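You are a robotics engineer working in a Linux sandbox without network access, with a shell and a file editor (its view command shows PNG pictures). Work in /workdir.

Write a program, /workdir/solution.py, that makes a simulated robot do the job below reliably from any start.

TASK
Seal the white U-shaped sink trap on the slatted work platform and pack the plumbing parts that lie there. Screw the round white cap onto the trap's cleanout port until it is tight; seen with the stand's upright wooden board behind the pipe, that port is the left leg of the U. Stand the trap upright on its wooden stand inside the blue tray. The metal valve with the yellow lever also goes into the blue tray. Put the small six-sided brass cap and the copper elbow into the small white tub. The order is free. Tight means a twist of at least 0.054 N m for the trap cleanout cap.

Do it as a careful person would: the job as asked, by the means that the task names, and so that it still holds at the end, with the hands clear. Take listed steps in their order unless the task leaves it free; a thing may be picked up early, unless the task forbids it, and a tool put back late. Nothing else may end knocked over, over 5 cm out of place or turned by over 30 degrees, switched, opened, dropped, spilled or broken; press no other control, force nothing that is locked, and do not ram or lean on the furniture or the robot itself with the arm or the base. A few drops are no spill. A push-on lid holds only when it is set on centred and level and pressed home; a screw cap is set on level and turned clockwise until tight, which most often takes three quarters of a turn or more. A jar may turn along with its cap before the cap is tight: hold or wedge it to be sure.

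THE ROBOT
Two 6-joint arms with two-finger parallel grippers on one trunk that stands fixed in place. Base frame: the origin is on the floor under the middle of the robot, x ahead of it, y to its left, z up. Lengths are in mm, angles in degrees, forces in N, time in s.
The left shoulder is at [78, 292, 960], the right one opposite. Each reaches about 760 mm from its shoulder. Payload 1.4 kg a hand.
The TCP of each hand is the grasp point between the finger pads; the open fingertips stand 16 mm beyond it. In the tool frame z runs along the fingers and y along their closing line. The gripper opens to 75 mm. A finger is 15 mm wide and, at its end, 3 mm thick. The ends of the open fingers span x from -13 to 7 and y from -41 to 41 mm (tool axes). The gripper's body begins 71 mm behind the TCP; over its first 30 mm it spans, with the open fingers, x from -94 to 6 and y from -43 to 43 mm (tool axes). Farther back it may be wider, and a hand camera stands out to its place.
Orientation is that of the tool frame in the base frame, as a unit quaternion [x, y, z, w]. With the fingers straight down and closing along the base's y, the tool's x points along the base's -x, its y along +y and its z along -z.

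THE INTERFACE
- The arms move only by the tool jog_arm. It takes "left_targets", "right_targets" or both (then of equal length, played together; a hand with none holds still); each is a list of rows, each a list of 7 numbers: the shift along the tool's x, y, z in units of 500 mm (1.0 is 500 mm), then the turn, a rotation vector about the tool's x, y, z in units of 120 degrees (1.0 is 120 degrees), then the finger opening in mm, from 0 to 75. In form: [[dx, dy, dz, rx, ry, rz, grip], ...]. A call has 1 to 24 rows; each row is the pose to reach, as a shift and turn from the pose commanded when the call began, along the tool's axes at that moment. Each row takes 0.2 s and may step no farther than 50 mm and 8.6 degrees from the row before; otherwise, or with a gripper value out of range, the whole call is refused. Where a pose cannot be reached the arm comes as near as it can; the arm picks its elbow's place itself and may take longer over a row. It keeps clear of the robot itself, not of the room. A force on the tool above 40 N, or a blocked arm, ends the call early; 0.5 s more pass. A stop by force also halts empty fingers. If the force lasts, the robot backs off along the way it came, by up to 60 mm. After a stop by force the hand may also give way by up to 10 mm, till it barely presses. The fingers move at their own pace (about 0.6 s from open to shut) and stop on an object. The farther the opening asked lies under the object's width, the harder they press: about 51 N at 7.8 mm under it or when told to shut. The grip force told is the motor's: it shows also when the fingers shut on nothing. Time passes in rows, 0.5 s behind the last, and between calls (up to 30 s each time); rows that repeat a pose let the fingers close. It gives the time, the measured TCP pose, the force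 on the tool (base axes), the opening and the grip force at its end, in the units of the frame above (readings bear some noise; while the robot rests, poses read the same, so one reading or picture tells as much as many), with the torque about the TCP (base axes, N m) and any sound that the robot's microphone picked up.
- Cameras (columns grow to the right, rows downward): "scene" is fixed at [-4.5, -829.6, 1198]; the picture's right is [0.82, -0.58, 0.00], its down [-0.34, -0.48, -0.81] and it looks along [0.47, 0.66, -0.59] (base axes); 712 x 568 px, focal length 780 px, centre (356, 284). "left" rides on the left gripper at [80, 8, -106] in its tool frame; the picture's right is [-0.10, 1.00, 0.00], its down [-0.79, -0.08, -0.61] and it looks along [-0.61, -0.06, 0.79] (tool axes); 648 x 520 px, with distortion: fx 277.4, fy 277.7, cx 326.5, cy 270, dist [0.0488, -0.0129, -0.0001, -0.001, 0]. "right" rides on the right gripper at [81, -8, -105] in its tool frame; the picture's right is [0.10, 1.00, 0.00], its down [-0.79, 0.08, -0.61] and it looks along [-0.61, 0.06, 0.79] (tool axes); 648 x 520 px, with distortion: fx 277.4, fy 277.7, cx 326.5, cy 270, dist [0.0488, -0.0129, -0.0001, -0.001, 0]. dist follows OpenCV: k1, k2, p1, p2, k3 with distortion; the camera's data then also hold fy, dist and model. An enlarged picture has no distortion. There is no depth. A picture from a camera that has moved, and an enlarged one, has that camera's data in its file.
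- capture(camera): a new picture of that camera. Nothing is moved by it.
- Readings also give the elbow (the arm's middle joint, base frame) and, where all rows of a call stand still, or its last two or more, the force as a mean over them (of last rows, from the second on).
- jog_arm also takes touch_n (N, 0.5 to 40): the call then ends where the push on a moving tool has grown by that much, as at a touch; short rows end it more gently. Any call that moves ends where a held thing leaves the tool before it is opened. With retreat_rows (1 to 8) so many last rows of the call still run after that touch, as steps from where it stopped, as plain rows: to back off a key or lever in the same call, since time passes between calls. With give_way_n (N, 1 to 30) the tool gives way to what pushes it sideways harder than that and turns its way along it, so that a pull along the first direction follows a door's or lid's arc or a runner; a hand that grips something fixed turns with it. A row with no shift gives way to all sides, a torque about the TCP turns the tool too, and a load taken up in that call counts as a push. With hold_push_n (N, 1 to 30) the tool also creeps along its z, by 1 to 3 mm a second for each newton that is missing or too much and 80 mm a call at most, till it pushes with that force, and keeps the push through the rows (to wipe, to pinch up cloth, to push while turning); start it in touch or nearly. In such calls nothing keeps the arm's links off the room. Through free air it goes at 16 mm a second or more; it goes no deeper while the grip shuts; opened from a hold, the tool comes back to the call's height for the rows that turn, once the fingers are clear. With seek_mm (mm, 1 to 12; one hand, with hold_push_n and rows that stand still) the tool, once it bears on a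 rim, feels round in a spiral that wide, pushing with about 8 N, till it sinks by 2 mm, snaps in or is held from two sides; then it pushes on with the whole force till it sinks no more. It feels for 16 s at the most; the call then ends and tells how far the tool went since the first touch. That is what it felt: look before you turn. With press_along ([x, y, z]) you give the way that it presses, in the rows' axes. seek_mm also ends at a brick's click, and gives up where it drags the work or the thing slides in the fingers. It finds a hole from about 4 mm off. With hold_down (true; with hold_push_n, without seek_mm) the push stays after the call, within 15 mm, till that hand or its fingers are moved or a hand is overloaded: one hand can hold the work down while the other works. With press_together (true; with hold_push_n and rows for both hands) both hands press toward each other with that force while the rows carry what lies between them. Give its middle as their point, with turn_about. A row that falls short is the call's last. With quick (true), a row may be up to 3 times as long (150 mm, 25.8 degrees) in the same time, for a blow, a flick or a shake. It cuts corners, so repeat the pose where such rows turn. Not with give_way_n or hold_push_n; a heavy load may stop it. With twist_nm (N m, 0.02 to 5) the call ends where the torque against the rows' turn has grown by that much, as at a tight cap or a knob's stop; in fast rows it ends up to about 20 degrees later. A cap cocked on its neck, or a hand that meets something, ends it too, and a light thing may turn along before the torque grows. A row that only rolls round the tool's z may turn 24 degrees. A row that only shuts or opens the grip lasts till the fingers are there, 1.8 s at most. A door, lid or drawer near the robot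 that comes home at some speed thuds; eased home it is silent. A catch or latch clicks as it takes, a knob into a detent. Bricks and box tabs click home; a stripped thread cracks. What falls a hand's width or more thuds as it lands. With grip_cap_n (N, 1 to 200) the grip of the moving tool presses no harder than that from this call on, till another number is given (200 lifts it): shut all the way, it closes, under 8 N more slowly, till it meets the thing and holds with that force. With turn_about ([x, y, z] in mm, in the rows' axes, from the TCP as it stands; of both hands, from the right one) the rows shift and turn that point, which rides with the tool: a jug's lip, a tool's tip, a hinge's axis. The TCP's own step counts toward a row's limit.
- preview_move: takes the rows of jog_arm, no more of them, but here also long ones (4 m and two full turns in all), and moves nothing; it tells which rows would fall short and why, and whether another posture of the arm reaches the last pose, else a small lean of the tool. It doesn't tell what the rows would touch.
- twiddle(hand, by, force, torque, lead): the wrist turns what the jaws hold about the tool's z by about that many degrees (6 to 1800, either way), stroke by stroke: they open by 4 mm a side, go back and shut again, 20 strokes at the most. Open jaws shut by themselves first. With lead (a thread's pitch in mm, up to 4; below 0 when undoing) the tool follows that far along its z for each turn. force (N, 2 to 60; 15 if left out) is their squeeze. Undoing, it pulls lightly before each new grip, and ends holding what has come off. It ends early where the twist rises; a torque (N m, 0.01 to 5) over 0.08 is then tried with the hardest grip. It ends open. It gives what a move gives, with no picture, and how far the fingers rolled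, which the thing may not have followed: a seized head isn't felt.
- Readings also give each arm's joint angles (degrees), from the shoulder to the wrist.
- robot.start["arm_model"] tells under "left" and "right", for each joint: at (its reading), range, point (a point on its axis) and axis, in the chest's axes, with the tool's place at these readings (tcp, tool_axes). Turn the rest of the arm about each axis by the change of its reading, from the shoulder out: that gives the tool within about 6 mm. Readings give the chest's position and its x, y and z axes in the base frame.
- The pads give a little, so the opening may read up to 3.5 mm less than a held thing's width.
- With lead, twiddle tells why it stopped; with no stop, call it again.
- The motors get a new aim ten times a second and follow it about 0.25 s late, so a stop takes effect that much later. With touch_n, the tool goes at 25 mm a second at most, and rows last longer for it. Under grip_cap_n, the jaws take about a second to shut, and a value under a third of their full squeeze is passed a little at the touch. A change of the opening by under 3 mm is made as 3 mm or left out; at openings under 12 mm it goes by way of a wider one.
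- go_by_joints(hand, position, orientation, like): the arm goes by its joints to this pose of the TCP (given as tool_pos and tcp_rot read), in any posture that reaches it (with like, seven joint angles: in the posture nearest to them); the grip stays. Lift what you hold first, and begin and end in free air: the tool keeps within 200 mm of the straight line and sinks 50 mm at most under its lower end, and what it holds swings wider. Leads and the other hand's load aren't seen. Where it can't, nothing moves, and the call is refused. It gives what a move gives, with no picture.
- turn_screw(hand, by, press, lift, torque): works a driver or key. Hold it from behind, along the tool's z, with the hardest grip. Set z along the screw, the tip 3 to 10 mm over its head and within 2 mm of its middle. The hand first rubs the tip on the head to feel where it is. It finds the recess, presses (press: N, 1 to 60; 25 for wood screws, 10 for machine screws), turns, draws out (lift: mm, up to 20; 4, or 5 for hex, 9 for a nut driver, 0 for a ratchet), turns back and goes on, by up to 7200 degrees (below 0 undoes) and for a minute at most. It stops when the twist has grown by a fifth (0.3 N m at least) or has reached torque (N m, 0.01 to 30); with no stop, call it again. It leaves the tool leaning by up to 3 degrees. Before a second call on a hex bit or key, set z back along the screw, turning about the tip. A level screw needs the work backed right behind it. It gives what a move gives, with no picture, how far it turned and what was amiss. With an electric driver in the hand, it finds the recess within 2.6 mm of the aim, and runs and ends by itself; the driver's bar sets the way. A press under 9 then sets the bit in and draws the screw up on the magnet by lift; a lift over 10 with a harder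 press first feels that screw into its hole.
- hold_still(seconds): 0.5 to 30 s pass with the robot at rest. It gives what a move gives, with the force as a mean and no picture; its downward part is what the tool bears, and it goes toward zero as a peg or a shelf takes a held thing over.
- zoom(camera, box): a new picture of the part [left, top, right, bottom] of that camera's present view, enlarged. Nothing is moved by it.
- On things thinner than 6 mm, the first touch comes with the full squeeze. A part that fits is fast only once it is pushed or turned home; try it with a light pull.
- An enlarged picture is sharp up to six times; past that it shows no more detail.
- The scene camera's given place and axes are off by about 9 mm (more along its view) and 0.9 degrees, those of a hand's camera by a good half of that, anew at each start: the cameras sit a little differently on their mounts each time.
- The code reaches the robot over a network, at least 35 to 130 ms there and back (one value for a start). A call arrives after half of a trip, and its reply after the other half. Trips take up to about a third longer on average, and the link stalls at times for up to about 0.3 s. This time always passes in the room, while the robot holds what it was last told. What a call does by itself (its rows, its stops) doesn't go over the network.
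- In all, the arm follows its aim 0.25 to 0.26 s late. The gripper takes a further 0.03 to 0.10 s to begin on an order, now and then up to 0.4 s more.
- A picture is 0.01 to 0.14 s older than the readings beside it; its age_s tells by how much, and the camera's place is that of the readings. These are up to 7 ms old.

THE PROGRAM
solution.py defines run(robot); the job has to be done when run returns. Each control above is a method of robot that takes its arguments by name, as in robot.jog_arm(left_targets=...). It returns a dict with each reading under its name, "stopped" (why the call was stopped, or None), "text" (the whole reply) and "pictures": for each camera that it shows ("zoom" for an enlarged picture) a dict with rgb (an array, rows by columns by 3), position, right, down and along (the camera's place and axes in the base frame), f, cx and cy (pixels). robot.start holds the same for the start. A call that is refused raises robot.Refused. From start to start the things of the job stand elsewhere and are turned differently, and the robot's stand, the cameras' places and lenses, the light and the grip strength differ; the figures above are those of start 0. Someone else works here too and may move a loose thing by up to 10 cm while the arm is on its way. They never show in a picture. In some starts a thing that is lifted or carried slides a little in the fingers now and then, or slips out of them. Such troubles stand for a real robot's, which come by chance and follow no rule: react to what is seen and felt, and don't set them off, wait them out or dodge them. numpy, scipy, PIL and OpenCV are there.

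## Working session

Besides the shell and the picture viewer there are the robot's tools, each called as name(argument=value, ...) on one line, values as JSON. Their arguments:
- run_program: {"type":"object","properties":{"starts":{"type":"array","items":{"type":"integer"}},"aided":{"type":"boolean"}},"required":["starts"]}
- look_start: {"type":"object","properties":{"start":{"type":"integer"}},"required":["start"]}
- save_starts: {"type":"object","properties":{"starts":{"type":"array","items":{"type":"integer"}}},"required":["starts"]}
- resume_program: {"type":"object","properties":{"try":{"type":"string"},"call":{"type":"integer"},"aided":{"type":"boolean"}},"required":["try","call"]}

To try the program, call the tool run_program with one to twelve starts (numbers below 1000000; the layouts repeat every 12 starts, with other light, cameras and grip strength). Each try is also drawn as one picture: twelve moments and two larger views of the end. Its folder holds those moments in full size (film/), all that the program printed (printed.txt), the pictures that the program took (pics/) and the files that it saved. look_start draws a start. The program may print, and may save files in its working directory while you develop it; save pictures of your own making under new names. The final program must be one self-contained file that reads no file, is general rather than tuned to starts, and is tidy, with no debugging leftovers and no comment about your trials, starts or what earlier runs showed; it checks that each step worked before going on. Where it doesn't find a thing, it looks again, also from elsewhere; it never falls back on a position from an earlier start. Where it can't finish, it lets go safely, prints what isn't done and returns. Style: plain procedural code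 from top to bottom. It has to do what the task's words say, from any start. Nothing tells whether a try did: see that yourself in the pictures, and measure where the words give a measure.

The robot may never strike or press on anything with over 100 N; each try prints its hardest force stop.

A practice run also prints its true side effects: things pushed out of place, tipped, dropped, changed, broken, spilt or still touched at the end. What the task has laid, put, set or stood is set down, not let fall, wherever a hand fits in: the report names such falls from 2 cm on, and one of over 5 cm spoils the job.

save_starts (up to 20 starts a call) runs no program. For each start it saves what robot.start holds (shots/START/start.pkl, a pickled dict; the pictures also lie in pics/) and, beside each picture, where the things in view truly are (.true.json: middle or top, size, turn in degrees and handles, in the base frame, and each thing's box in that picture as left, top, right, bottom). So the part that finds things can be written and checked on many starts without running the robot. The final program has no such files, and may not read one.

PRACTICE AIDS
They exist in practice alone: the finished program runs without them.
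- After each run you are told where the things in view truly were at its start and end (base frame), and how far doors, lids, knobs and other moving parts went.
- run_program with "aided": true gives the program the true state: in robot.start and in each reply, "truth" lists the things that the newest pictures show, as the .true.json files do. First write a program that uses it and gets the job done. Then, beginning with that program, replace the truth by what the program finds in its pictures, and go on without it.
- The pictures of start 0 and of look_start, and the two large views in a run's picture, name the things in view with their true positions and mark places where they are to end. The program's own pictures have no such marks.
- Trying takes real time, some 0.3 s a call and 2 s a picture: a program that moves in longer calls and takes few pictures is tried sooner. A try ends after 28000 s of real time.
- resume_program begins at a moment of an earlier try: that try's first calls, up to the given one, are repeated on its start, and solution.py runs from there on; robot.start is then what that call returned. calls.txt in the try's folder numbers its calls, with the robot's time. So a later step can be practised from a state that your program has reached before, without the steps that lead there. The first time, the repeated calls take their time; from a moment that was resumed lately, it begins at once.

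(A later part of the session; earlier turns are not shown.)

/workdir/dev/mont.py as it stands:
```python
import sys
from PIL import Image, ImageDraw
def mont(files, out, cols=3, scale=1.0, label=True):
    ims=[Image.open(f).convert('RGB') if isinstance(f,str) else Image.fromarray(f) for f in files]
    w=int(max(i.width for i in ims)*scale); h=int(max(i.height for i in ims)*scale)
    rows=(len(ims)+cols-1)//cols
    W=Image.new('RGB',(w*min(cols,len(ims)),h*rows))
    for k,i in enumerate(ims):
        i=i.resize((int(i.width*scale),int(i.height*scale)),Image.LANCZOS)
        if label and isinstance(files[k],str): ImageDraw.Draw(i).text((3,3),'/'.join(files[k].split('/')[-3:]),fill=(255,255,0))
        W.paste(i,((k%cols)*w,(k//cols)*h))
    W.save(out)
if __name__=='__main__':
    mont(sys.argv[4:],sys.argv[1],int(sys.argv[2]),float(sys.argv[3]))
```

View /workdir/m.png

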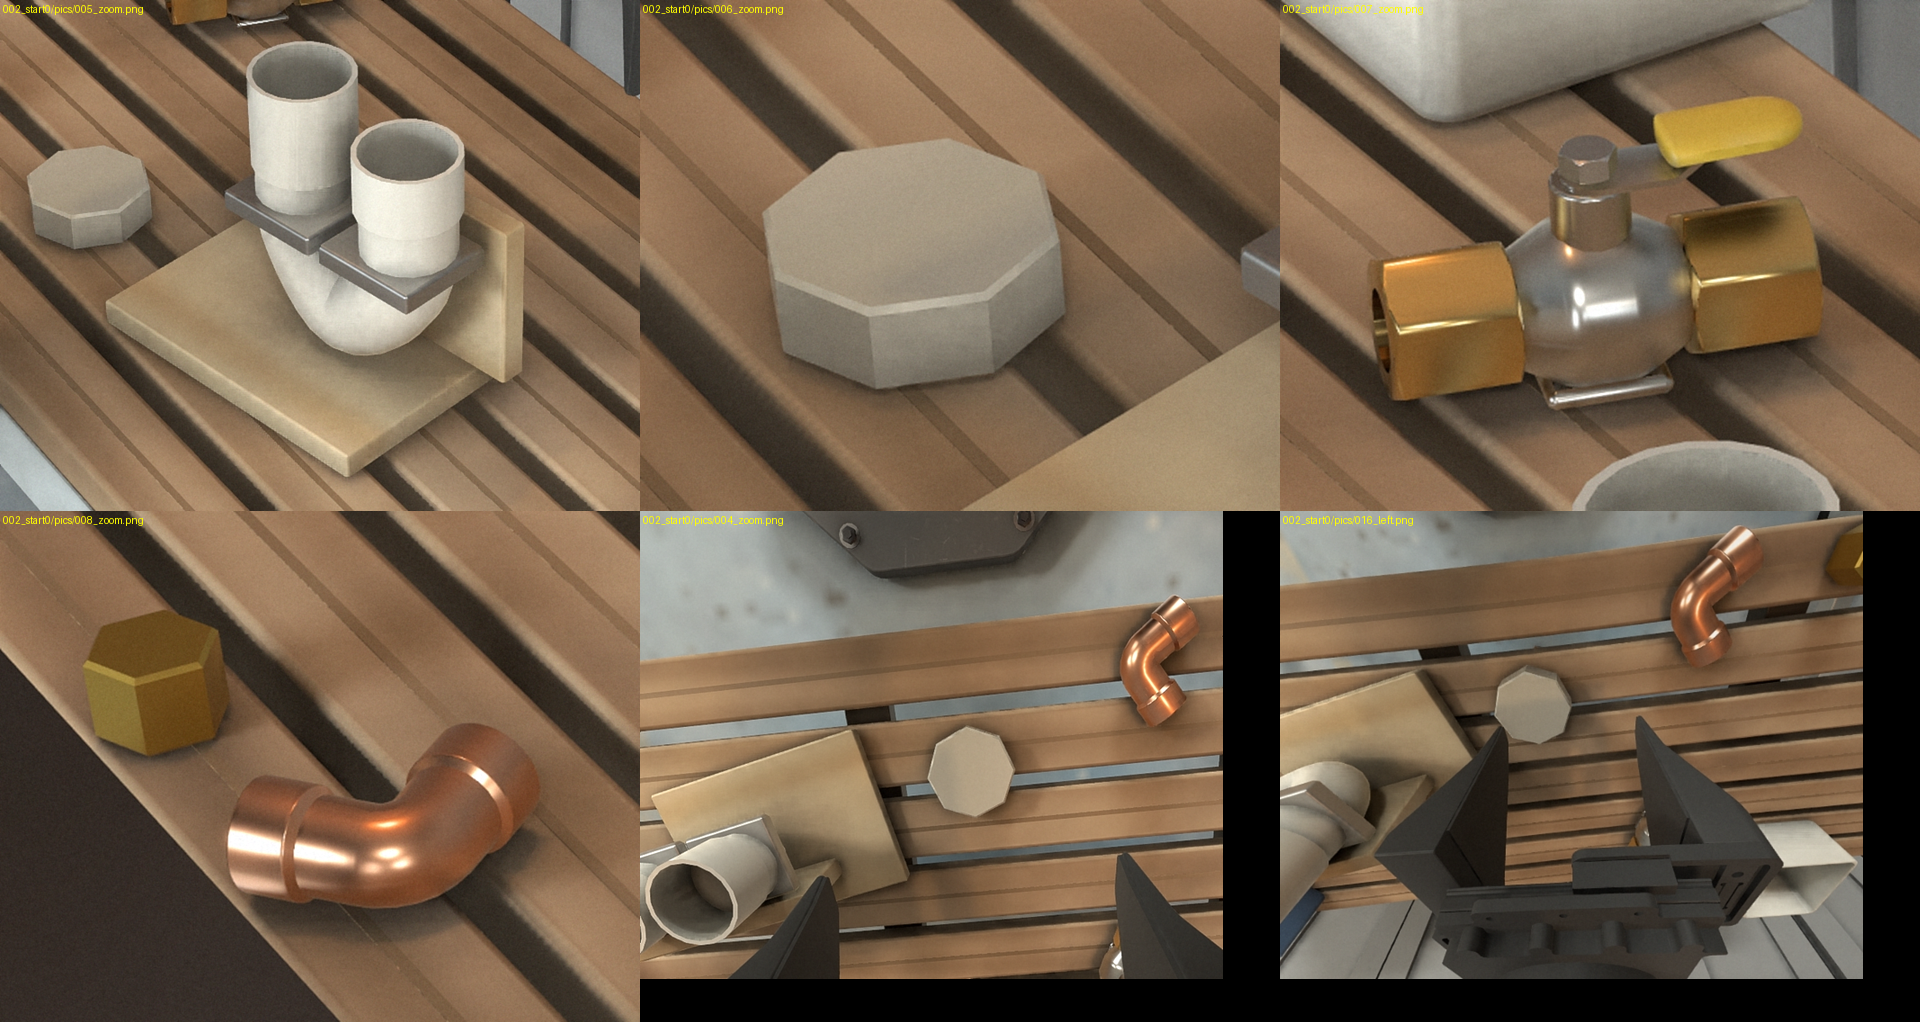

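```bash
cd /workdir; python3 -c "
import pickle
L=pickle.load(open('runs/002_start0/log.pkl','rb'))
for r in L:
    if 'left_tool_pos' in r:
        print(r['time_s'],r['left_tool_pos'],r['left_joint angles'],r['left_ft_force'],[ (k,v) for k,v in r.items() if ' ' in k and 'chest' not in k and 'joint angles' not in k])
for s in (0,1,5):
    d=pickle.load(open(f'shots/{s}/start.pkl','rb'))
    print(d['arm_model']['left'])
    for c in ('left','right'):
        p=d['pictures'][c]; print(c,p['f'],p['fy'],p['cx'],p['cy'],p['dist'],p['rgb'].shape)
"
python3 - <<'EOF'
import pickle, numpy as np
from scipy.spatial.transform import Rotation as Rot
np.set_printoptions(precision=2,suppress=True)
for s in range(20):
    d=pickle.load(open(f'/workdir/shots/{s}/start.pkl','rb'))
    o=[]
    for c in ('left','right'):
        p=d['pictures'][c]; R=Rot.from_quat(d[c+'_tcp_rot']).inv()
        o+= [R.apply(p['position']-np.array(d[c+'_tool_pos'])).round(1), R.apply(p['along']), p['f'],p['cx'],p['cy']]
    print(s,*o)
EOF
```

```text
1.6 [366.5, 155.8, 781.7] [22.5, 35.5, 0.0, 105.3, 38.1, 90.3, 22.4] [-1.3, 0.9, 0.7] [("right joints allow a turn about the tool's z of", [140.0, -100.0])]
3.2 [443.4, 7.8, 754.6] [32.1, 83.1, 0.0, 21.6, 79.3, 82.6, 31.0] [-6.2, 4.7, -0.4] [('left hand out of reach, approached as far as the arm can', 'row 5 (row 5: joint 4 at its end (1 is at the shoulder); short by 24.0 mm and 3.0 degrees)'), ("left joints allow a turn about the tool's z of", [0.0, -80.0])]
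4.3 [458.1, -12.3, 745.0] [33.0, 83.3, 0.0, 22.6, 72.5, 82.5, 32.3] [-11.1, 6.9, -1.7] [('left hand out of reach, approached as far as the arm can', 'row 1 (row 1: joint 4 at its end (1 is at the shoulder); short by 20.0 mm and 1.0 degrees)'), ("left joints allow a turn about the tool's z of", [0.0, -80.0])]
5.1 [446.3, -15.1, 711.3] [34.0, 87.8, 0.0, 21.3, 71.4, 82.7, 33.2] [-21.1, 14.1, -2.2] [('left hand out of reach, approached as far as the arm can', 'row 1 (row 1: joint 4 at its end (1 is at the shoulder); short by 18.0 mm and 1.0 degrees)'), ("left joints allow a turn about the tool's z of", [0.0, -80.0])]
6.4 [373.4, 58.1, 725.4] [34.1, 65.9, 0.0, 65.4, 61.7, 89.9, 34.1] [8.6, -6.4, -4.3] [("left joints allow a turn about the tool's z of", [160.0, -80.0])]
7.9 [440.3, 21.4, 585.8] [33.4, 88.3, 0.0, 49.2, 39.3, 90.4, 33.8] [-0.8, -0.7, 1.9] [("left joints allow a turn about the tool's z of", [150.0, -80.0])]
8.9 [416.9, 33.3, 566.9] [33.7, 90.0, 0.0, 51.2, 39.5, 90.1, 33.6] [3.2, -1.0, -0.2] [("left joints allow a turn about the tool's z of", [160.0, -80.0])]
{'at': [22.53, 35.48, 0.0, 105.35, 38.09, 90.33, 22.37], 'range': [[-148.0, 173.0], [-88.0, 118.0], [0.0, 0.0], [2.0, 175.0], [-88.0, 88.0], [2.0, 178.0], [-118.0, 118.0]], 'point': [[60.0, 300.0, -40.9], [78.5, 292.3, 0.0], [78.5, 292.3, 0.0], [220.0, 233.6, 215.0], [405.9, 156.5, 62.9], [443.7, 140.9, -10.3], [407.9, 155.9, -46.3]], 'axis': [[0.0, 0.0, -1.0], [0.3831, 0.9237, 0.0], [0.0, 0.0, 0.0], [0.3831, 0.9237, 0.0], [0.3831, 0.9237, 0.0], [0.9235, -0.383, 0.0188], [-0.0196, 0.0019, 0.9998]], 'slides': [False, False, False, False, False, False, False], 'tcp': [366.5, 155.8, -178.2], 'tool_axes': [[-0.9998, 0.0026, -0.0196], [0.0026, 1.0, -0.0019], [0.0196, -0.0019, -0.9998]]}
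left 277.4 277.7 326.5 270.0 [ 0.0488 -0.0129 -0.0001 -0.001   0.    ] (520, 648, 3)
right 277.4 277.7 326.5 270.0 [ 0.0488 -0.0129 -0.0001 -0.001   0.    ] (520, 648, 3)
{'at': [25.7, 32.57, 0.0, 93.8, 53.35, 90.35, 25.44], 'range': [[-148.0, 173.0], [-88.0, 118.0], [0.0, 0.0], [2.0, 175.0], [-88.0, 88.0], [2.0, 178.0], [-118.0, 118.0]], 'point': [[60.0, 300.0, -40.9], [78.0, 291.3, 0.0], [78.0, 291.3, 0.0], [206.1, 229.7, 222.5], [415.9, 128.7, 125.5], [451.8, 111.4, 51.7], [416.5, 128.7, 16.2]], 'axis': [[0.0, 0.0, -1.0], [0.4337, 0.9011, 0.0], [0.0, 0.0, 0.0], [0.4337, 0.9011, 0.0], [0.4337, 0.9011, 0.0], [0.9011, -0.4337, 0.0049], [-0.007, -0.0033, 1.0]], 'slides': [False, False, False, False, False, False, False], 'tcp': [373.4, 129.3, -115.1], 'tool_axes': [[-1.0, 0.0045, -0.007], [0.0045, 1.0, 0.0034], [0.007, 0.0033, -1.0]]}
left 277.4 277.7 326.5 270.0 [ 0.0488 -0.0129 -0.0001 -0.001   0.    ] (520, 648, 3)
right 277.4 277.7 326.5 270.0 [ 0.0488 -0.0129 -0.0001 -0.001   0.    ] (520, 648, 3)
{'at': [22.39, 41.16, 0.0, 94.03, 44.36, 90.39, 22.39], 'range': [[-148.0, 173.0], [-88.0, 118.0], [0.0, 0.0], [2.0, 175.0], [-88.0, 88.0], [2.0, 178.0], [-118.0, 118.0]], 'point': [[60.0, 300.0, -40.9], [78.5, 292.4, 0.0], [78.5, 292.4, 0.0], [239.1, 226.2, 198.8], [438.1, 144.2, 67.3], [475.2, 128.9, -6.4], [439.0, 144.1, -42.0]], 'axis': [[0.0, 0.0, -1.0], [0.381, 0.9246, 0.0], [0.0, 0.0, 0.0], [0.381, 0.9246, 0.0], [0.381, 0.9246, 0.0], [0.9246, -0.3809, 0.008], [-0.01, -0.0033, 0.9999]], 'slides': [False, False, False, False, False, False, False], 'tcp': [396.4, 144.5, -173.5], 'tool_axes': [[-1.0, 0.0001, -0.01], [0.0, 1.0, 0.0033], [0.01, 0.0033, -0.9999]]}
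left 277.4 277.7 326.5 270.0 [ 0.0488 -0.0129 -0.0001 -0.001   0.    ] (520, 648, 3)
right 277.4 277.7 326.5 270.0 [ 0.0488 -0.0129 -0.0001 -0.001   0.    ] (520, 648, 3)
0 [  78.8    8.3 -105.7] [-0.61 -0.06  0.79] 277.4 326.5 270.0 [  80.4   -8.3 -105.7] [-0.61  0.06  0.79] 277.4 326.5 270.0
1 [  78.5    7.7 -105.9] [-0.61 -0.06  0.79] 277.4 326.5 270.0 [  79.3   -8.3 -107.3] [-0.61  0.06  0.79] 277.4 326.5 270.0
2 [  79.     8.1 -105.8] [-0.61 -0.06  0.79] 277.4 326.5 270.0 [  79.7   -8.  -106.5] [-0.61  0.06  0.79] 277.4 326.5 270.0
3 [  80.6    8.5 -105.6] [-0.61 -0.06  0.79] 277.4 326.5 270.0 [  79.5   -7.2 -106.8] [-0.61  0.06  0.79] 277.4 326.5 270.0
4 [  80.6    8.  -105.7] [-0.61 -0.06  0.79] 277.4 326.5 270.0 [  79.6   -7.3 -107. ] [-0.61  0.06  0.79] 277.4 326.5 270.0
5 [  78.5    7.3 -105.7] [-0.61 -0.06  0.79] 277.4 326.5 270.0 [  79.5   -8.3 -107.2] [-0.61  0.06  0.79] 277.4 326.5 270.0
6 [  79.6    7.  -105.5] [-0.61 -0.06  0.79] 277.4 326.5 270.0 [  79.9   -8.2 -106.6] [-0.61  0.06  0.79] 277.4 326.5 270.0
7 [  79.7    7.3 -105.8] [-0.61 -0.06  0.79] 277.4 326.5 270.0 [  79.9   -7.7 -106.6] [-0.61  0.06  0.79] 277.4 326.5 270.0
8 [  78.7    7.4 -106.1] [-0.61 -0.06  0.79] 277.4 326.5 270.0 [  79.2   -8.1 -106.6] [-0.61  0.06  0.79] 277.4 326.5 270.0
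9 [  80.5    8.3 -105.6] [-0.61 -0.06  0.79] 277.4 326.5 270.0 [  79.5   -7.2 -107. ] [-0.61  0.06  0.79] 277.4 326.5 270.0
10 [  79.8    8.4 -105.5] [-0.61 -0.06  0.79] 277.4 326.5 270.0 [  78.9   -7.4 -106.8] [-0.61  0.06  0.79] 277.4 326.5 270.0
11 [  79.1    7.  -106. ] [-0.61 -0.06  0.79] 277.4 326.5 270.0 [  79.8   -8.2 -106.8] [-0.61  0.06  0.79] 277.4 326.5 270.0
12 [  80.2    7.6 -106. ] [-0.61 -0.06  0.79] 277.4 326.5 270.0 [  80.1   -7.5 -106.7] [-0.61  0.06  0.79] 277.4 326.5 270.0
13 [  80.5    7.5 -105.4] [-0.61 -0.06  0.79] 277.4 326.5 270.0 [  79.6   -7.1 -106.7] [-0.61  0.06  0.79] 277.4 326.5 270.0
14 [  78.6    8.4 -105.6] [-0.61 -0.06  0.79] 277.4 326.5 270.0 [  79.3   -8.2 -106.7] [-0.61  0.06  0.79] 277.4 326.5 270.0
15 [  80.1    8.  -105.7] [-0.61 -0.06  0.79] 277.4 326.5 270.0 [  77.7   -6.9 -104.6] [-0.61  0.06  0.79] 277.4 326.5 270.0
16 [  80.6    7.9 -105.4] [-0.61 -0.06  0.79] 277.4 326.5 270.0 [  79.7   -7.3 -106.9] [-0.61  0.06  0.79] 277.4 326.5 270.0
17 [  78.9    8.2 -105.3] [-0.61 -0.06  0.79] 277.4 326.5 270.0 [  78.8   -8.  -107. ] [-0.61  0.06  0.79] 277.4 326.5 270.0
18 [  79.     8.1 -103.9] [-0.61 -0.06  0.79] 277.4 326.5 270.0 [  79.3   -7.6 -106.4] [-0.61  0.06  0.79] 277.4 326.5 270.0
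19 [  79.7    7.  -105.7] [-0.61 -0.06  0.79] 277.4 326.5 270.0 [  80.1   -8.1 -106.8] [-0.61  0.06  0.79] 277.4 326.5 270.0
```

```bash
cd /workdir; cat > dev/kin0.py <<'EOF'
import pickle, numpy as np
from scipy.spatial.transform import Rotation as Rot
np.set_printoptions(precision=2,suppress=True,linewidth=200)
def fk(m,q):
    T=np.eye(4)
    for j in range(7):
        if j==2: continue
        R=Rot.from_rotvec(np.array(m['axis'][j])*np.radians(q[j]-m['at'][j])).as_matrix()
        p=np.array(m['point'][j]); A=np.eye(4); A[:3,:3]=R; A[:3,3]=p-R@p
        T=T@A
    E=np.eye(4); E[:3,:3]=np.array(m['tool_axes']).T; E[:3,3]=m['tcp']
    return T@E
if __name__=='__main__':
    L=pickle.load(open('runs/002_start0/log.pkl','rb'))
    d=pickle.load(open('shots/0/start.pkl','rb'))
    for r in L:
        if 'left_tool_pos' in r:
            T=fk(d['arm_model']['left'],r['left_joint angles'])
            print(T[:3,3]+[0,0,960]-r['left_tool_pos'],(Rot.from_matrix(T[:3,:3])*Rot.from_quat(r['left_tcp_rot']).inv()).as_rotvec(degrees=True))
    for s in (0,1,2,3,7):
      d=pickle.load(open(f'shots/{s}/start.pkl','rb'))
      for h in ('left','right'):
        m=d['arm_model'][h]
        q=[0,90,0,0,0,90,0]
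        T=np.eye(4); P=[];AX=[]
        for j in range(7):
            if j==2: continue
            P.append((T@np.r_[m['point'][j],1])[:3]); AX.append(T[:3,:3]@m['axis'][j])
            R=Rot.from_rotvec(np.array(m['axis'][j])*np.radians(q[j]-m['at'][j])).as_matrix()
            p=np.array(m['point'][j]); A=np.eye(4); A[:3,:3]=R; A[:3,3]=p-R@p
            T=T@A
        print(s,h,*P,fk(m,q)[:3,3])
        if s==0: print(*AX); print(fk(m,q)[:3,:3])
EOF
python3 dev/kin0.py
```

```text
[ 0.26 -0.03  0.15] [-0.03  0.02  0.14]
[ 0.16 -0.17  0.2 ] [ 0.03 -0.07 -0.03]
[-0.12  0.23 -0.36] [0.05 0.06 0.  ]
[-0.13  0.36 -0.19] [ 0.04 -0.01  0.04]
[-0.17 -0.26 -0.13] [-0.03  0.14  0.03]
[-0.23  0.12 -0.19] [ 0.05 -0.02 -0.04]
[-0.22 -0.04 -0.11] [0.01 0.07 0.02]
0 left [ 60.  300.  -40.9] [ 80.04 299.98   0.  ] [344.03 299.98   0.04] [589.07 300.    60.  ] [663.03 300.08  99.51] [698.29 300.02  60.02] [829.35 300.06  16.04]
[ 0.  0. -1.] [-0.  1.  0.] [-0.  1. -0.] [-0.  1.  0.] [0. 0. 1.] [-1. -0.  0.]
[[-0. -0.  1.]
 [-0.  1.  0.]
 [-1. -0. -0.]]
0 right [  60.  -300.   -40.9] [  80.02 -299.98    0.  ] [ 343.98 -299.94   -0.02] [ 588.95 -299.92   59.97] [ 662.89 -299.98   99.47] [ 698.25 -299.98   60.06] [ 829.23 -299.88   16.06]
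[0. 0. 1.] [-0.  1.  0.] [-0.  1. -0.] [-0.  1. -0.] [ 0. -0. -1.] [1. 0. 0.]
[[ 0. -0.  1.]
 [ 0.  1.  0.]
 [-1.  0.  0.]]
1 left [ 60.  300.  -40.9] [ 79.99 299.97   0.  ] [344.02 300.01  -0.02] [589.03 299.98  59.96] [663.02 299.96  99.45] [698.33 300.02  59.97] [829.33 299.97  15.96]
1 right [  60.  -300.   -40.9] [  79.98 -300.01    0.  ] [ 343.98 -299.94   -0.07] [ 588.94 -299.94   59.91] [ 663.   -299.96   99.39] [ 698.24 -300.     59.9 ] [ 829.28 -299.95   15.89]
2 left [ 60.  300.  -40.9] [ 79.97 299.98   0.  ] [344.03 300.    -0.02] [589.   299.96  59.97] [663.02 299.98  99.48] [698.3  299.97  59.93] [829.35 299.96  15.95]
2 right [  60.  -300.   -40.9] [  79.99 -299.94    0.  ] [ 344.02 -299.93    0.03] [ 589.07 -299.93   59.97] [ 663.04 -300.05   99.5 ] [ 698.37 -300.02   60.02] [ 829.35 -300.05   15.92]
3 left [ 60.  300.  -40.9] [ 80.05 299.97   0.  ] [344.07 300.     0.04] [589.08 299.94  60.  ] [663.11 299.95  99.56] [698.39 299.94  60.05] [829.38 299.95  16.01]
3 right [  60.  -300.   -40.9] [  80.04 -299.95    0.  ] [ 344.   -300.05   -0.  ] [ 588.93 -300.01   60.03] [ 662.91 -300.01   99.55] [ 698.23 -300.06   60.09] [ 829.27 -300.04   16.08]
7 left [ 60.  300.  -40.9] [ 80.   300.02   0.  ] [344.   299.96  -0.03] [588.92 299.91  59.99] [662.98 299.96  99.49] [698.22 299.99  59.99] [829.23 300.01  16.  ]
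7 right [  60.  -300.   -40.9] [  80.01 -299.95    0.  ] [ 343.98 -299.96    0.  ] [ 588.99 -299.97   60.04] [ 663.   -299.96   99.54] [ 698.29 -299.93   60.02] [ 829.29 -299.92   16.01]
```

```bash
cd /workdir; cat > dev/util.py <<'EOF'
import pickle, json, numpy as np, cv2
from scipy.spatial.transform import Rotation as Rot
np.set_printoptions(precision=2,suppress=True,linewidth=200)
def camof(p):
    R=np.array([p['right'],p['down'],p['along']],float).T
    u,_,v=np.linalg.svd(R)
    return dict(R=u@v,t=np.array(p['position'],float),f=np.array([p['f'],p.get('fy',p['f'])]),c=np.array([p['cx'],p['cy']]),k=np.array(p.get('dist',np.zeros(5)),float))
def proj(cam,P):
    Q=(np.asarray(P,float)-cam['t'])@cam['R']
    x=Q[...,0]/Q[...,2]; y=Q[...,1]/Q[...,2]; k=cam['k']; r2=np.minimum(x*x+y*y,3.5)
    s=1+k[0]*r2+k[1]*r2*r2
    return np.stack([x*s+2*k[2]*x*y+k[3]*(r2+2*x*x),y*s+k[2]*(r2+2*y*y)+2*k[3]*x*y],-1)*cam['f']+cam['c']
def rectify(rgb,cam,x0,x1,y0,y1,z=500,s=1.0):
    X,Y=np.meshgrid(np.arange(x0,x1,s),np.arange(y0,y1,s),indexing='ij')
    uv=proj(cam,np.stack([X,Y,np.full_like(X,z)],-1)).astype(np.float32)
    return cv2.remap(rgb,uv[...,0],uv[...,1],cv2.INTER_LINEAR)
def truth(s):
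    seen={}
    for c in ('scene','left','right'):
        for t in json.load(open(f'/workdir/shots/{s}/pics/000_{c}.true.json'))['things']:
            if 'centre' in t and 'size' in t: seen.setdefault(t['name'],t)
    return seen
def start(s): return pickle.load(open(f'/workdir/shots/{s}/start.pkl','rb'))
def save(name,rgb): cv2.imwrite(name,np.ascontiguousarray(rgb[...,::-1]))
EOF
python3 - <<'EOF'
import sys; sys.path.insert(0,'dev')
from util import *
o=[]
for s,c in ((1,'scene'),(8,'right'),(1,'left')):
    p=start(s)['pictures'][c]; pc=truth(s)['work platform']['centre']
    im=rectify(p['rgb'],camof(p),pc[0]-250,pc[0]+250,pc[1]-650,pc[1]+650)
    for k in range(0,500,50): cv2.line(im,(0,k),(15,k),(255,255,0),1); cv2.line(im,(640,k),(660,k),(255,255,0),1)
    for k in range(50,1300,100): cv2.line(im,(k,0),(k,15),(255,255,0),1)
    o.append(im)
save('m.png',np.vstack(o))
EOF
```

```text
(no output)
```

View /workdir/m.png

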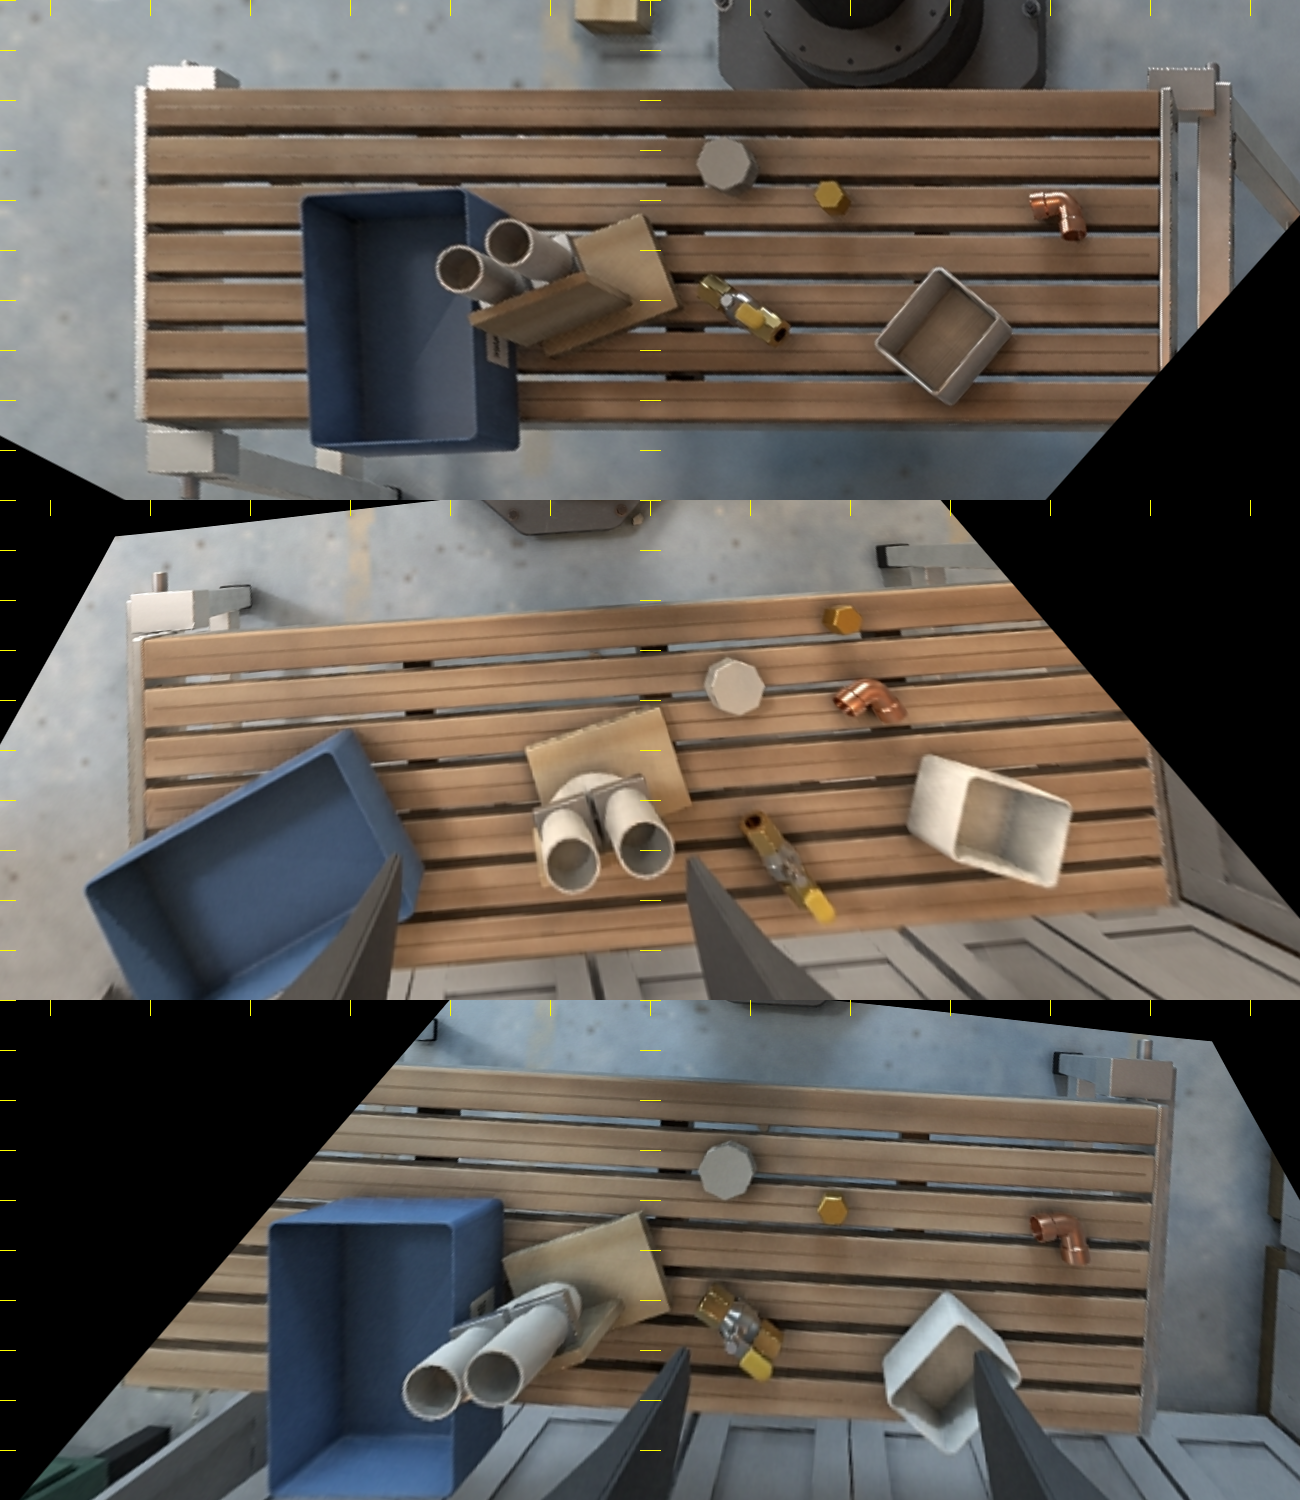

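```bash
cd /workdir; cat > dev/kin.py <<'EOF'
import numpy as np
from scipy.spatial.transform import Rotation as Rot
SIDE = {'left': 1.0, 'right': -1.0}
LOW = np.array([-140.0, -85, 16, -86, -85, -116]); HIGH = np.array([140.0, 116, 170, 86, 85, 116])
TOOL0 = np.array([[0.0, 0, 1], [0, 1, 0], [-1, 0, 0]])
def rot(axis, deg):
    c, s = np.cos(np.radians(deg)), np.sin(np.radians(deg))
    i, j = (axis + 1) % 3, (axis + 2) % 3
    R = np.eye(3); R[i, i] = R[j, j] = c; R[j, i] = s; R[i, j] = -s
    return R
def pose(R=np.eye(3), p=(0, 0, 0)):
    T = np.eye(4); T[:3, :3] = R; T[:3, 3] = p
    return T
def inv(T): return pose(T[:3, :3].T, -T[:3, :3].T @ T[:3, 3])
def fk(hand, q):
    return (pose(rot(2, q[0]), (60, 300 * SIDE[hand], 960)) @ pose(rot(1, q[1] - 90), (20, 0, 0)) @ pose(rot(1, q[2]), (264, 0, 0))
        @ pose(rot(1, q[3]), (245, 0, 60)) @ pose(rot(2, q[4]) @ TOOL0 @ rot(2, q[5]), (74, 0, 0)) @ pose(p=(44, 0, 166.3)))
def ik(hand, T, check=True):
    w = (T @ [-44, 0, -166.3, 1])[:3] - (60, 300 * SIDE[hand], 960)
    q0 = np.degrees(np.arctan2(w[1], w[0]))
    R = rot(2, -q0) @ T[:3, :3]
    q4 = np.degrees(np.arcsin(np.clip(R[1, 2], -1, 1)))
    pitch = np.degrees(np.arctan2(-R[2, 2], R[0, 2]))
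    M = (rot(1, pitch) @ rot(2, q4) @ TOOL0).T @ R
    q5 = np.degrees(np.arctan2(M[1, 0], M[0, 0]))
    r = np.hypot(w[0], w[1]) - 20 - 74 * np.cos(np.radians(pitch)); z = w[2] + 74 * np.sin(np.radians(pitch))
    fore = np.hypot(245, 60); c = (r * r + z * z - 264 ** 2 - fore ** 2) / (2 * 264 * fore)
    if abs(c) > 1: return None
    bend = np.arccos(c)
    q1 = 90 - np.degrees(np.arctan2(z, r) + np.arctan2(fore * np.sin(bend), 264 + fore * c))
    q2 = np.degrees(bend + np.arctan2(60, 245))
    q = np.array([q0, q1, q2, pitch - (q1 - 90) - q2, q4, q5])
    return q if not check or ((q >= LOW).all() and (q <= HIGH).all()) else None
def joints(hand, r):
    a, s = r[hand + '_joint angles'], SIDE[hand]
    return np.array([-s * a[0], a[1], a[3], a[4], s * (a[5] - 90), -s * a[6]])
def read(hand, r): return pose(Rot.from_quat(r[hand + '_tcp_rot']).as_matrix(), r[hand + '_tool_pos'])
def down(p, yaw=0, tilt=0, toward=None):
    toward = yaw if toward is None else toward
    return pose(rot(2, toward) @ rot(1, -tilt) @ rot(2, yaw - toward) @ rot(1, 180), p)
def gap(A, B):
    D = inv(A) @ B
    return D[:3, 3], Rot.from_matrix(D[:3, :3]).as_rotvec(degrees=True)
EOF
cat > dev/mv.py <<'EOF'
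import pickle, time
CMD = {}; GRIP = {'left': 75, 'right': 75}; LOG = []
def sync(robot, hand, T):
    r = robot.go_by_joints(hand=hand, position=list(T[:3, 3]), orientation=list(Rot.from_matrix(T[:3, :3]).as_quat()))
    CMD[hand] = T; LOG.append(dict(kind='sync', hand=hand, cmd=T, r=r)); return r
def play(robot, hand, Ts, **kw):
    for k in range(0, len(Ts), 24):
        rows = []
        for T in Ts[k:k + 24]:
            d, w = gap(CMD[hand], T); rows.append([*(d / 500), *(w / 120), GRIP[hand]])
        r = robot.jog_arm(**{hand + '_targets': rows}, **kw); CMD[hand] = T
        extra = [(a, v) for a, v in r.items() if ' ' in a and 'chest' not in a and 'joint' not in a and 'mean' not in a]
        if r['stopped'] or extra: print('  !', r['stopped'], extra)
        LOG.append(dict(kind='jog', hand=hand, cmd=T, r=r))
        if r['stopped']: break
    return r
def jmove(robot, hand, T, step=35, **kw):
    a, b = ik(hand, CMD[hand], False), ik(hand, T)
    n = 1
    while True:
        Ts = [fk(hand, a + (b - a) * i / n) for i in range(n + 1)]
        if all(np.linalg.norm(d) < step and np.linalg.norm(w) < 8 for d, w in (gap(A, B) for A, B in zip(Ts, Ts[1:]))): break
        n += 1
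    return play(robot, hand, Ts[1:], **kw)
def lmove(robot, hand, T, step=25, **kw):
    d, w = gap(CMD[hand], T); n = int(max(np.linalg.norm(d) / step, np.linalg.norm(w) / 8)) + 1
    return play(robot, hand, [CMD[hand] @ pose(Rot.from_rotvec(w * i / n, degrees=True).as_matrix(), d * i / n) for i in range(1, n + 1)], **kw)
def grip(robot, hand, g, **kw):
    GRIP[hand] = g; return play(robot, hand, [CMD[hand]], **kw)
def snap(robot, cam, box=None, tag=''):
    r = robot.capture(camera=cam) if box is None else robot.zoom(camera=cam, box=[int(b) for b in box])
    p = list(r['pictures'].values())[0]
    last = [l for l in LOG if 'r' in l]
    LOG.append(dict(kind='pic', cam=cam, pic=p, tag=tag, state=last[-1]['r'] if last else None, truth=r.get('truth'))); return p
EOF
cat > dev/e1.py <<'EOF'
def run(robot):
    rng = np.random.default_rng(int(robot.start['left_tool_pos'][0]))
    tr = {t['name']: t for t in robot.start['truth'] if 'centre' in t}
    trap = np.array(tr['sink trap']['centre'])
    park = {h: down((250, 420 * SIDE[h], 830), 25 * SIDE[h]) for h in SIDE}
    for h in SIDE: sync(robot, h, park[h])
    for h in SIDE:
        k = 0
        while k < 16:
            p = np.array([rng.uniform(330, 620), SIDE[h] * rng.uniform(-80, 380), rng.uniform(680, 800)])
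            az = np.degrees(np.arctan2(p[1] - 300 * SIDE[h], p[0] - 60))
            T = down(p, az + rng.uniform(-100, 100), rng.uniform(-10, 30), az + rng.uniform(-30, 30))
            q = ik(h, T)
            if q is None or q[2] < 22 or q[1] > 100: continue
            k += 1
            r = jmove(robot, h, T)
            print(h, q.round(1), 'res', (joints(h, r) - q).round(2), (read(h, r)[:3, 3] - p).round(1), r[h + '_ft_force'])
            snap(robot, h)
        jmove(robot, h, down((400, 200 * SIDE[h], 780), 0))
        for g in (75, 40, 0):
            grip(robot, h, g); snap(robot, h, tag='g%d' % g)
        grip(robot, h, 75)
        jmove(robot, h, park[h])
    pickle.dump(LOG, open('log.pkl', 'wb'))
EOF
cat dev/kin.py dev/mv.py dev/e1.py > solution.py
python3 - <<'EOF'
import sys; sys.path.insert(0,'dev')
from util import *; from kin import *
d=start(3)
for h in SIDE:
    print(gap(fk(h,joints(h,d)),read(h,d)), ik(h,read(h,d)),joints(h,d))
    print(ik(h,down((250, 420 * SIDE[h], 830), 25 * SIDE[h])))
EOF
```

```text
(array([-0.47, -0.46, -0.17]), array([-0.  , -0.06,  0.  ])) [-17.66  25.04 111.68  43.02   0.32 -17.66] [-17.6  25.  111.8  43.    0.3 -17.6]
[ 31.09   9.91 130.27  39.82  -0.     6.09]
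(array([-0.11, -0.22, -0.07]), array([ 0.06, -0.01,  0.02])) [ 22.49  30.9  102.47  46.24   0.34  22.6 ] [ 22.5  30.9 102.5  46.2   0.4  22.6]
[-31.09   9.91 130.27  39.82   0.    -6.09]
```

run_program(starts=[0,3], aided=true)

```text
start 0: the program ran to its end; ended at 108 s after 84 calls; force stops 0; side effects: none; picture: runs/003_start0/film.png
truly, at the start (base frame, mm): sink trap middle [451.0, -105.0, 565.0], turned -79.0 degrees; parts tray top [581.0, -391.0, 503.0], turned -78.0 degrees; brass test cap middle [356.0, 226.0, 510.0], turned 83.0 degrees; small white tub middle [636.0, 260.0, 525.0], turned 179.0 degrees; copper elbow middle [371.0, 144.0, 512.0], turned -54.0 degrees; ball valve middle [564.0, 124.0, 522.0], turned -19.0 degrees; parts tray middle [581.0, -391.0, 530.0], turned -78.0 degrees; trap cleanout cap middle [420.0, 30.0, 509.0], turned 0.0 degrees; ball valve lever middle [578.0, 119.0, 548.0], turned to 0.0 degrees (shut 90.0, open 0.0); work platform middle [503.0, -51.0, 460.0], turned 90.0 degrees
truly, at the end (base frame, mm): sink trap middle [451.0, -105.0, 565.0], turned -79.0 degrees; parts tray top [581.0, -391.0, 503.0], turned -78.0 degrees; brass test cap middle [356.0, 226.0, 510.0], turned 83.0 degrees; small white tub middle [636.0, 260.0, 525.0], turned 179.0 degrees; copper elbow middle [371.0, 144.0, 512.0], turned -54.0 degrees; ball valve middle [564.0, 124.0, 522.0], turned -19.0 degrees; parts tray middle [581.0, -391.0, 530.0], turned -78.0 degrees
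truly, parts that move: ball valve lever turns from 90 (shut) to 0 (open) degrees: 0 at the start, 0 to 0 on the way, 0 at the end; inner pantry tall left door turns from 0 (shut) to 95 (open) degrees: 0 at the start, 0 to 0 on the way, 0 at the end
.5  1.6 -4.6] [1.8, -0.1, -1.5]
left [-12.4  56.2  63.3  59.3  -0.1   9.6] res [ 0.16 -0.31 -0.18 -0.11 -0.18  0.31] [2.1 0.8 2.6] [-8.2, 2.6, 1.2]
left [  3.5  41.6 113.4  -3.4   9.8 -12.7] res [-0.14  0.94 -0.31  0.3  -0.47  0.42] [-2.6 -2.2 -5.5] [1.5, -0.8, -1.5]
left [ -9.3  32.5 125.    1.6   2.7  88.4] res [ 0.22  0.67 -0.01 -0.03  0.3  -0.07] [-2.4  3.2 -4.1] [-2.5, 0.5, -2.1]
left [-22.   76.   50.5  50.1  -1.7 -91.1] res [ 0.19 -0.86  0.82 -0.51  0.15  0.22] [1.8 1.3 4. ] [-9.3, 4.5, 3.1]
left [  1.4  45.1 118.3   4.4  -6.4 -56.3] res [-0.11  1.01 -0.38  0.29  0.42 -0.13] [-2.7  0.4 -5.3] [4.3, 0.0, -4.3]
right [ -4.6  62.6  76.6  34.6  -2.6 -28.6] res [-0.32 -1.28  1.23 -0.38  0.38  0.26] [-1.1 -1.1  5.4] [-8.6, 1.1, 3.4]
right [-14.9  27.  152.5 -27.1   2.2  65. ] res [ 0.16  0.56 -0.4   0.75 -0.36 -0.49] [-2.5  0.2 -3.6] [1.9, -0.2, -3.1]
right [ 1.2 42.4 99.4 17.2 12.9 35. ] res [-0.1  -0.95  0.74 -0.8  -0.35  0.32] [ 1.3 -1.8  3.8] [-5.1, -0.2, 1.2]
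right [ 38.6  67.7  47.6  56.2  -5.7 -29.3] res [ 0.01 -0.28 -0.72  0.32  0.29  0.4 ] [1.3 2.6 4.9] [0.3, 0.7, 0.4]
right [46.1 57.5 65.9 60.5  1.  52.5] res [-0.27  1.1  -0.63  0.26 -0.29 -0.45] [ 1.5 -3.1 -6.2] [7.0, 7.7, -1.5]
right [-12.8  54.2  91.5  28.2   3.5  54.1] res [ 0.    0.94 -0.38  0.16 -0.28 -0.52] [-3.  -0.6 -5.4] [1.7, 0.5, -1.3]
right [26.4 59.4 85.7 35.5  0.1 60.9] res [ 0.21 -0.72  0.32 -0.47  0.2  -0.1 ] [2.1 3.2 4.1] [0.6, -0.5, 0.2]
right [35.6 62.5 77.  28.4  7.  56.4] res [-0.02 -0.51  0.28 -0.09 -0.35  0.47] [1.5 0.2 3.2] [1.9, 0.8, 0.8]
right [15.2 50.4 83.2 20.   0.3 30.4] res [-0.08  0.82 -0.44  0.52  0.34  0.15] [-2.7 -0.  -5.9] [3.6, 0.3, -1.3]
right [-16.8  42.6 108.1  20.2   6.6  41.8] res [ 0.22  0.81 -0.23 -0.04 -0.42 -0.16] [-1.8  0.7 -4.8] [0.5, -0.1, -2.2]
right [ 11.5  30.6 115.5  40.3  -2.3 -85.5] res [-0.29  0.77 -0.21 -0.12  0.57  0.25] [-0.5 -0.1 -3.5] [2.5, -0.5, -1.3]
right [18.  60.8 56.7 59.2  0.3  7.7] res [-0.1  -0.7   0.36 -0.49 -0.38 -0.36] [ 2.4 -1.4  3.4] [-3.2, -1.3, 0.7]
right [ 23.1  46.1  86.2  43.5  -2.3 -85.8] res [-0.19  1.08 -0.69  0.66  0.23  0.47] [-1.9 -1.2 -5.8] [5.6, 1.9, -1.4]
right [ -7.4  19.9 134.8   9.8  -1.2  12.9] res [ 0.13  0.6  -0.29  0.33 -0.08 -0.41] [-1.3  0.1 -2.3] [1.5, 0.2, 0.3]
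right [ -1.3  44.6 118.1  14.5   0.4 -38.4] res [-0.32 -0.62  0.19 -0.03  0.02 -0.02] [ 1.  -1.4  2.6] [-4.5, 0.1, 2.6]
right [ -2.4  29.1 137.6  -9.    0.7 -25.9] res [ 0.34  0.96 -0.67  0.42 -0.26 -0.3 ] [-0.6  1.1 -3.5] [3.3, 0.0, -4.6]

start 3: the program ran to its end; ended at 110 s after 84 calls; force stops 0; side effects: none; picture: runs/003_start3/film.png
truly, at the start (base frame, mm): sink trap middle [425.0, -57.0, 565.0], turned -98.0 degrees; parts tray top [554.0, -365.0, 503.0], turned -18.0 degrees; brass test cap middle [436.0, 229.0, 510.0], turned -55.0 degrees; small white tub middle [561.0, 353.0, 525.0], turned -30.0 degrees; copper elbow middle [369.0, 318.0, 512.0], turned 41.0 degrees; ball valve middle [589.0, 174.0, 522.0], turned -167.0 degrees; parts tray middle [554.0, -365.0, 530.0], turned -18.0 degrees; trap cleanout cap middle [420.0, 80.0, 509.0], turned 0.0 degrees; ball valve lever middle [575.0, 171.0, 548.0], turned to 0.0 degrees (shut 90.0, open 0.0); work platform middle [503.0, -1.0, 460.0], turned 90.0 degrees
truly, at the end (base frame, mm): sink trap middle [425.0, -57.0, 565.0], turned -98.0 degrees; parts tray top [554.0, -365.0, 503.0], turned -18.0 degrees; brass test cap middle [436.0, 229.0, 510.0], turned -55.0 degrees; small white tub middle [561.0, 353.0, 525.0], turned -30.0 degrees; copper elbow middle [369.0, 318.0, 512.0], turned 41.0 degrees; ball valve middle [589.0, 174.0, 522.0], turned -167.0 degrees; parts tray middle [554.0, -365.0, 530.0], turned -18.0 degrees
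truly, parts that move: ball valve lever turns from 90 (shut) to 0 (open) degrees: 0 at the start, 0 to 0 on the way, 0 at the end; inner pantry tall right door turns from 0 (shut) to 95 (open) degrees: 0 at the start, 0 to 0 on the way, 0 at the end; outer pantry tall right door turns from 0 (shut) to 95 (open) degrees: 0 at the start, 0 to 0 on the way, 0 at the end

left [  6.5  46.5 102.9  36.5  -0.4  -1.9] res [ 0.06  0.54  0.43 -0.63  0.16 -0.22] [-2.3  0.4 -4.3] [6.1, -0.1, -3.7]
left [-54.5  42.3  89.7  34.1   7.7  23.4] res [ 0.5   0.6   1.69 -0.87 -0.4   0.14] [ -3.    9.1 -11.4] [0.8, -1.9, -1.3]
left [-42.8  68.9  49.8  51.3  -1.5  28. ] res [ 0.05 -0.92  0.68 -0.55  0.02 -0.03] [ 1.5 -0.9  4.8] [-10.8, 10.4, 1.4]
left [-24.2  63.9  69.   48.4  -0.8  47.7] res [-0.16  0.52  0.37 -0.09 -0.18 -0.33] [-4.5  0.3 -4.9] [8.7, -4.3, -3.4]
left [-19.9  45.8  86.1  26.5  -4.2 -51.8] res [-0.2   1.13 -0.51  0.46  0.24  0.66] [-2.5  0.6 -7.4] [5.9, -2.3, -1.6]
right [47.2 70.2 45.3 71.3  1.2 32.9] res [-0.13 -1.88  2.72 -1.44  0.11 -0.13] [-0.3 -1.3  4. ] [-2.9, -3.2, 0.3]
right [ 13.7  34.  137.8 -19.2 -12.5  82.8] res [-0.23 -0.   -0.09  0.68  0.34 -0.89] [-2.  -1.  -1.1] [3.4, 2.3, -4.8]
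right [30.1 57.5 72.9 53.5  0.6 -9.1] res [-0.36 -0.6   0.46 -0.53 -0.33 -0.02] [ 3.4 -2.3  2.5] [-5.2, -2.8, 0.9]
right [ 39.2  69.5  61.8  44.9  -1.7 -59.7] res [ 0.03 -1.12  1.13 -0.1   0.33  0.5 ] [-1.9 -0.3  4.7] [1.2, 0.1, 0.6]
right [ -3.2  71.3  52.   49.    1.8 -60.9] res [ 0.25 -0.33  0.05  0.26 -0.43  0.15] [0.2 1.  2.8] [-8.5, 0.8, 1.5]
right [  7.7  53.4  76.5  42.8  -4.7 -75. ] res [ 0.01  1.34 -0.96  0.27  0.57  0.56] [-0.4  1.8 -7.2] [10.9, 1.1, -2.4]
right [  7.2  46.8 115.6   3.3   6.3   5.4] res [ 0.08  1.02 -0.61  0.4  -0.37 -0.17] [-2.2 -0.7 -4.5] [0.0, 0.1, -2.9]
right [-21.3  23.5 147.6  -7.    8.5  65.2] res [ 0.44  0.89 -0.02 -0.33 -0.48  0.06] [-1.4  1.  -4. ] [0.8, 0.0, -3.2]
right [-18.2  26.4 140.4  -9.    8.4  90.2] res [-0.58 -0.51  0.34  0.33  0.06 -0.54] [-3.2 -2.5  0.7] [-4.4, 0.0, 2.7]
right [ 29.7  64.   54.2  42.9  -9.1 -13.4] res [-0.22 -0.73  0.24  0.02  0.57  0.1 ] [ 0.8 -0.1  4.8] [-11.5, -5.6, 0.6]
right [  1.5  42.9 112.1   0.4   0.   11.2] res [-0.05  1.38 -0.8   0.31 -0.13 -0.34] [-0.9 -0.7 -6.7] [6.5, -0.5, -4.6]
right [ 26.6  46.7 118.2  -5.1  17.3  59.4] res [-0.27 -0.8  -0.55  0.9  -0.5  -0.5 ] [ 5.3 -0.6  5.3] [0.1, -0.2, 2.2]
right [-5.7 53.4 87.4 20.8 -9.6 65.9] res [ 0.37 -0.54  0.03 -0.05  0.36 -0.02] [2.3 3.5 4.2] [1.8, -0.7, -0.4]
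right [ 34.   45.9 109.9   7.9   5.8  69.9] res [ 0.02  1.08 -0.13 -0.07 -0.45  0.05] [-1.6 -2.8 -6.9] [-2.7, -1.0, 0.8]
right [ 30.4  43.  100.9  40.7  -2.6  72. ] res [ 0.51  0.76  0.36 -0.34  0.12 -0.16] [-5.4  0.6 -5.3] [2.3, 2.4, -4.0]
right [21.3 58.4 80.9 47.4  2.3 54.1] res [ 0.32 -0.68  0.32 -0.22 -0.42  0.5 ] [1.  1.6 2.9] [-6.6, -2.0, 1.2]
```

```bash
cd /workdir; ls runs/003_start0/pics/*.png | wc -l; python3 dev/mont.py m.png 5 0.6 $(ls runs/003_start0/pics/*.png | sed -n '4,10p;20,30p;39,40p')
```

```text
41
```

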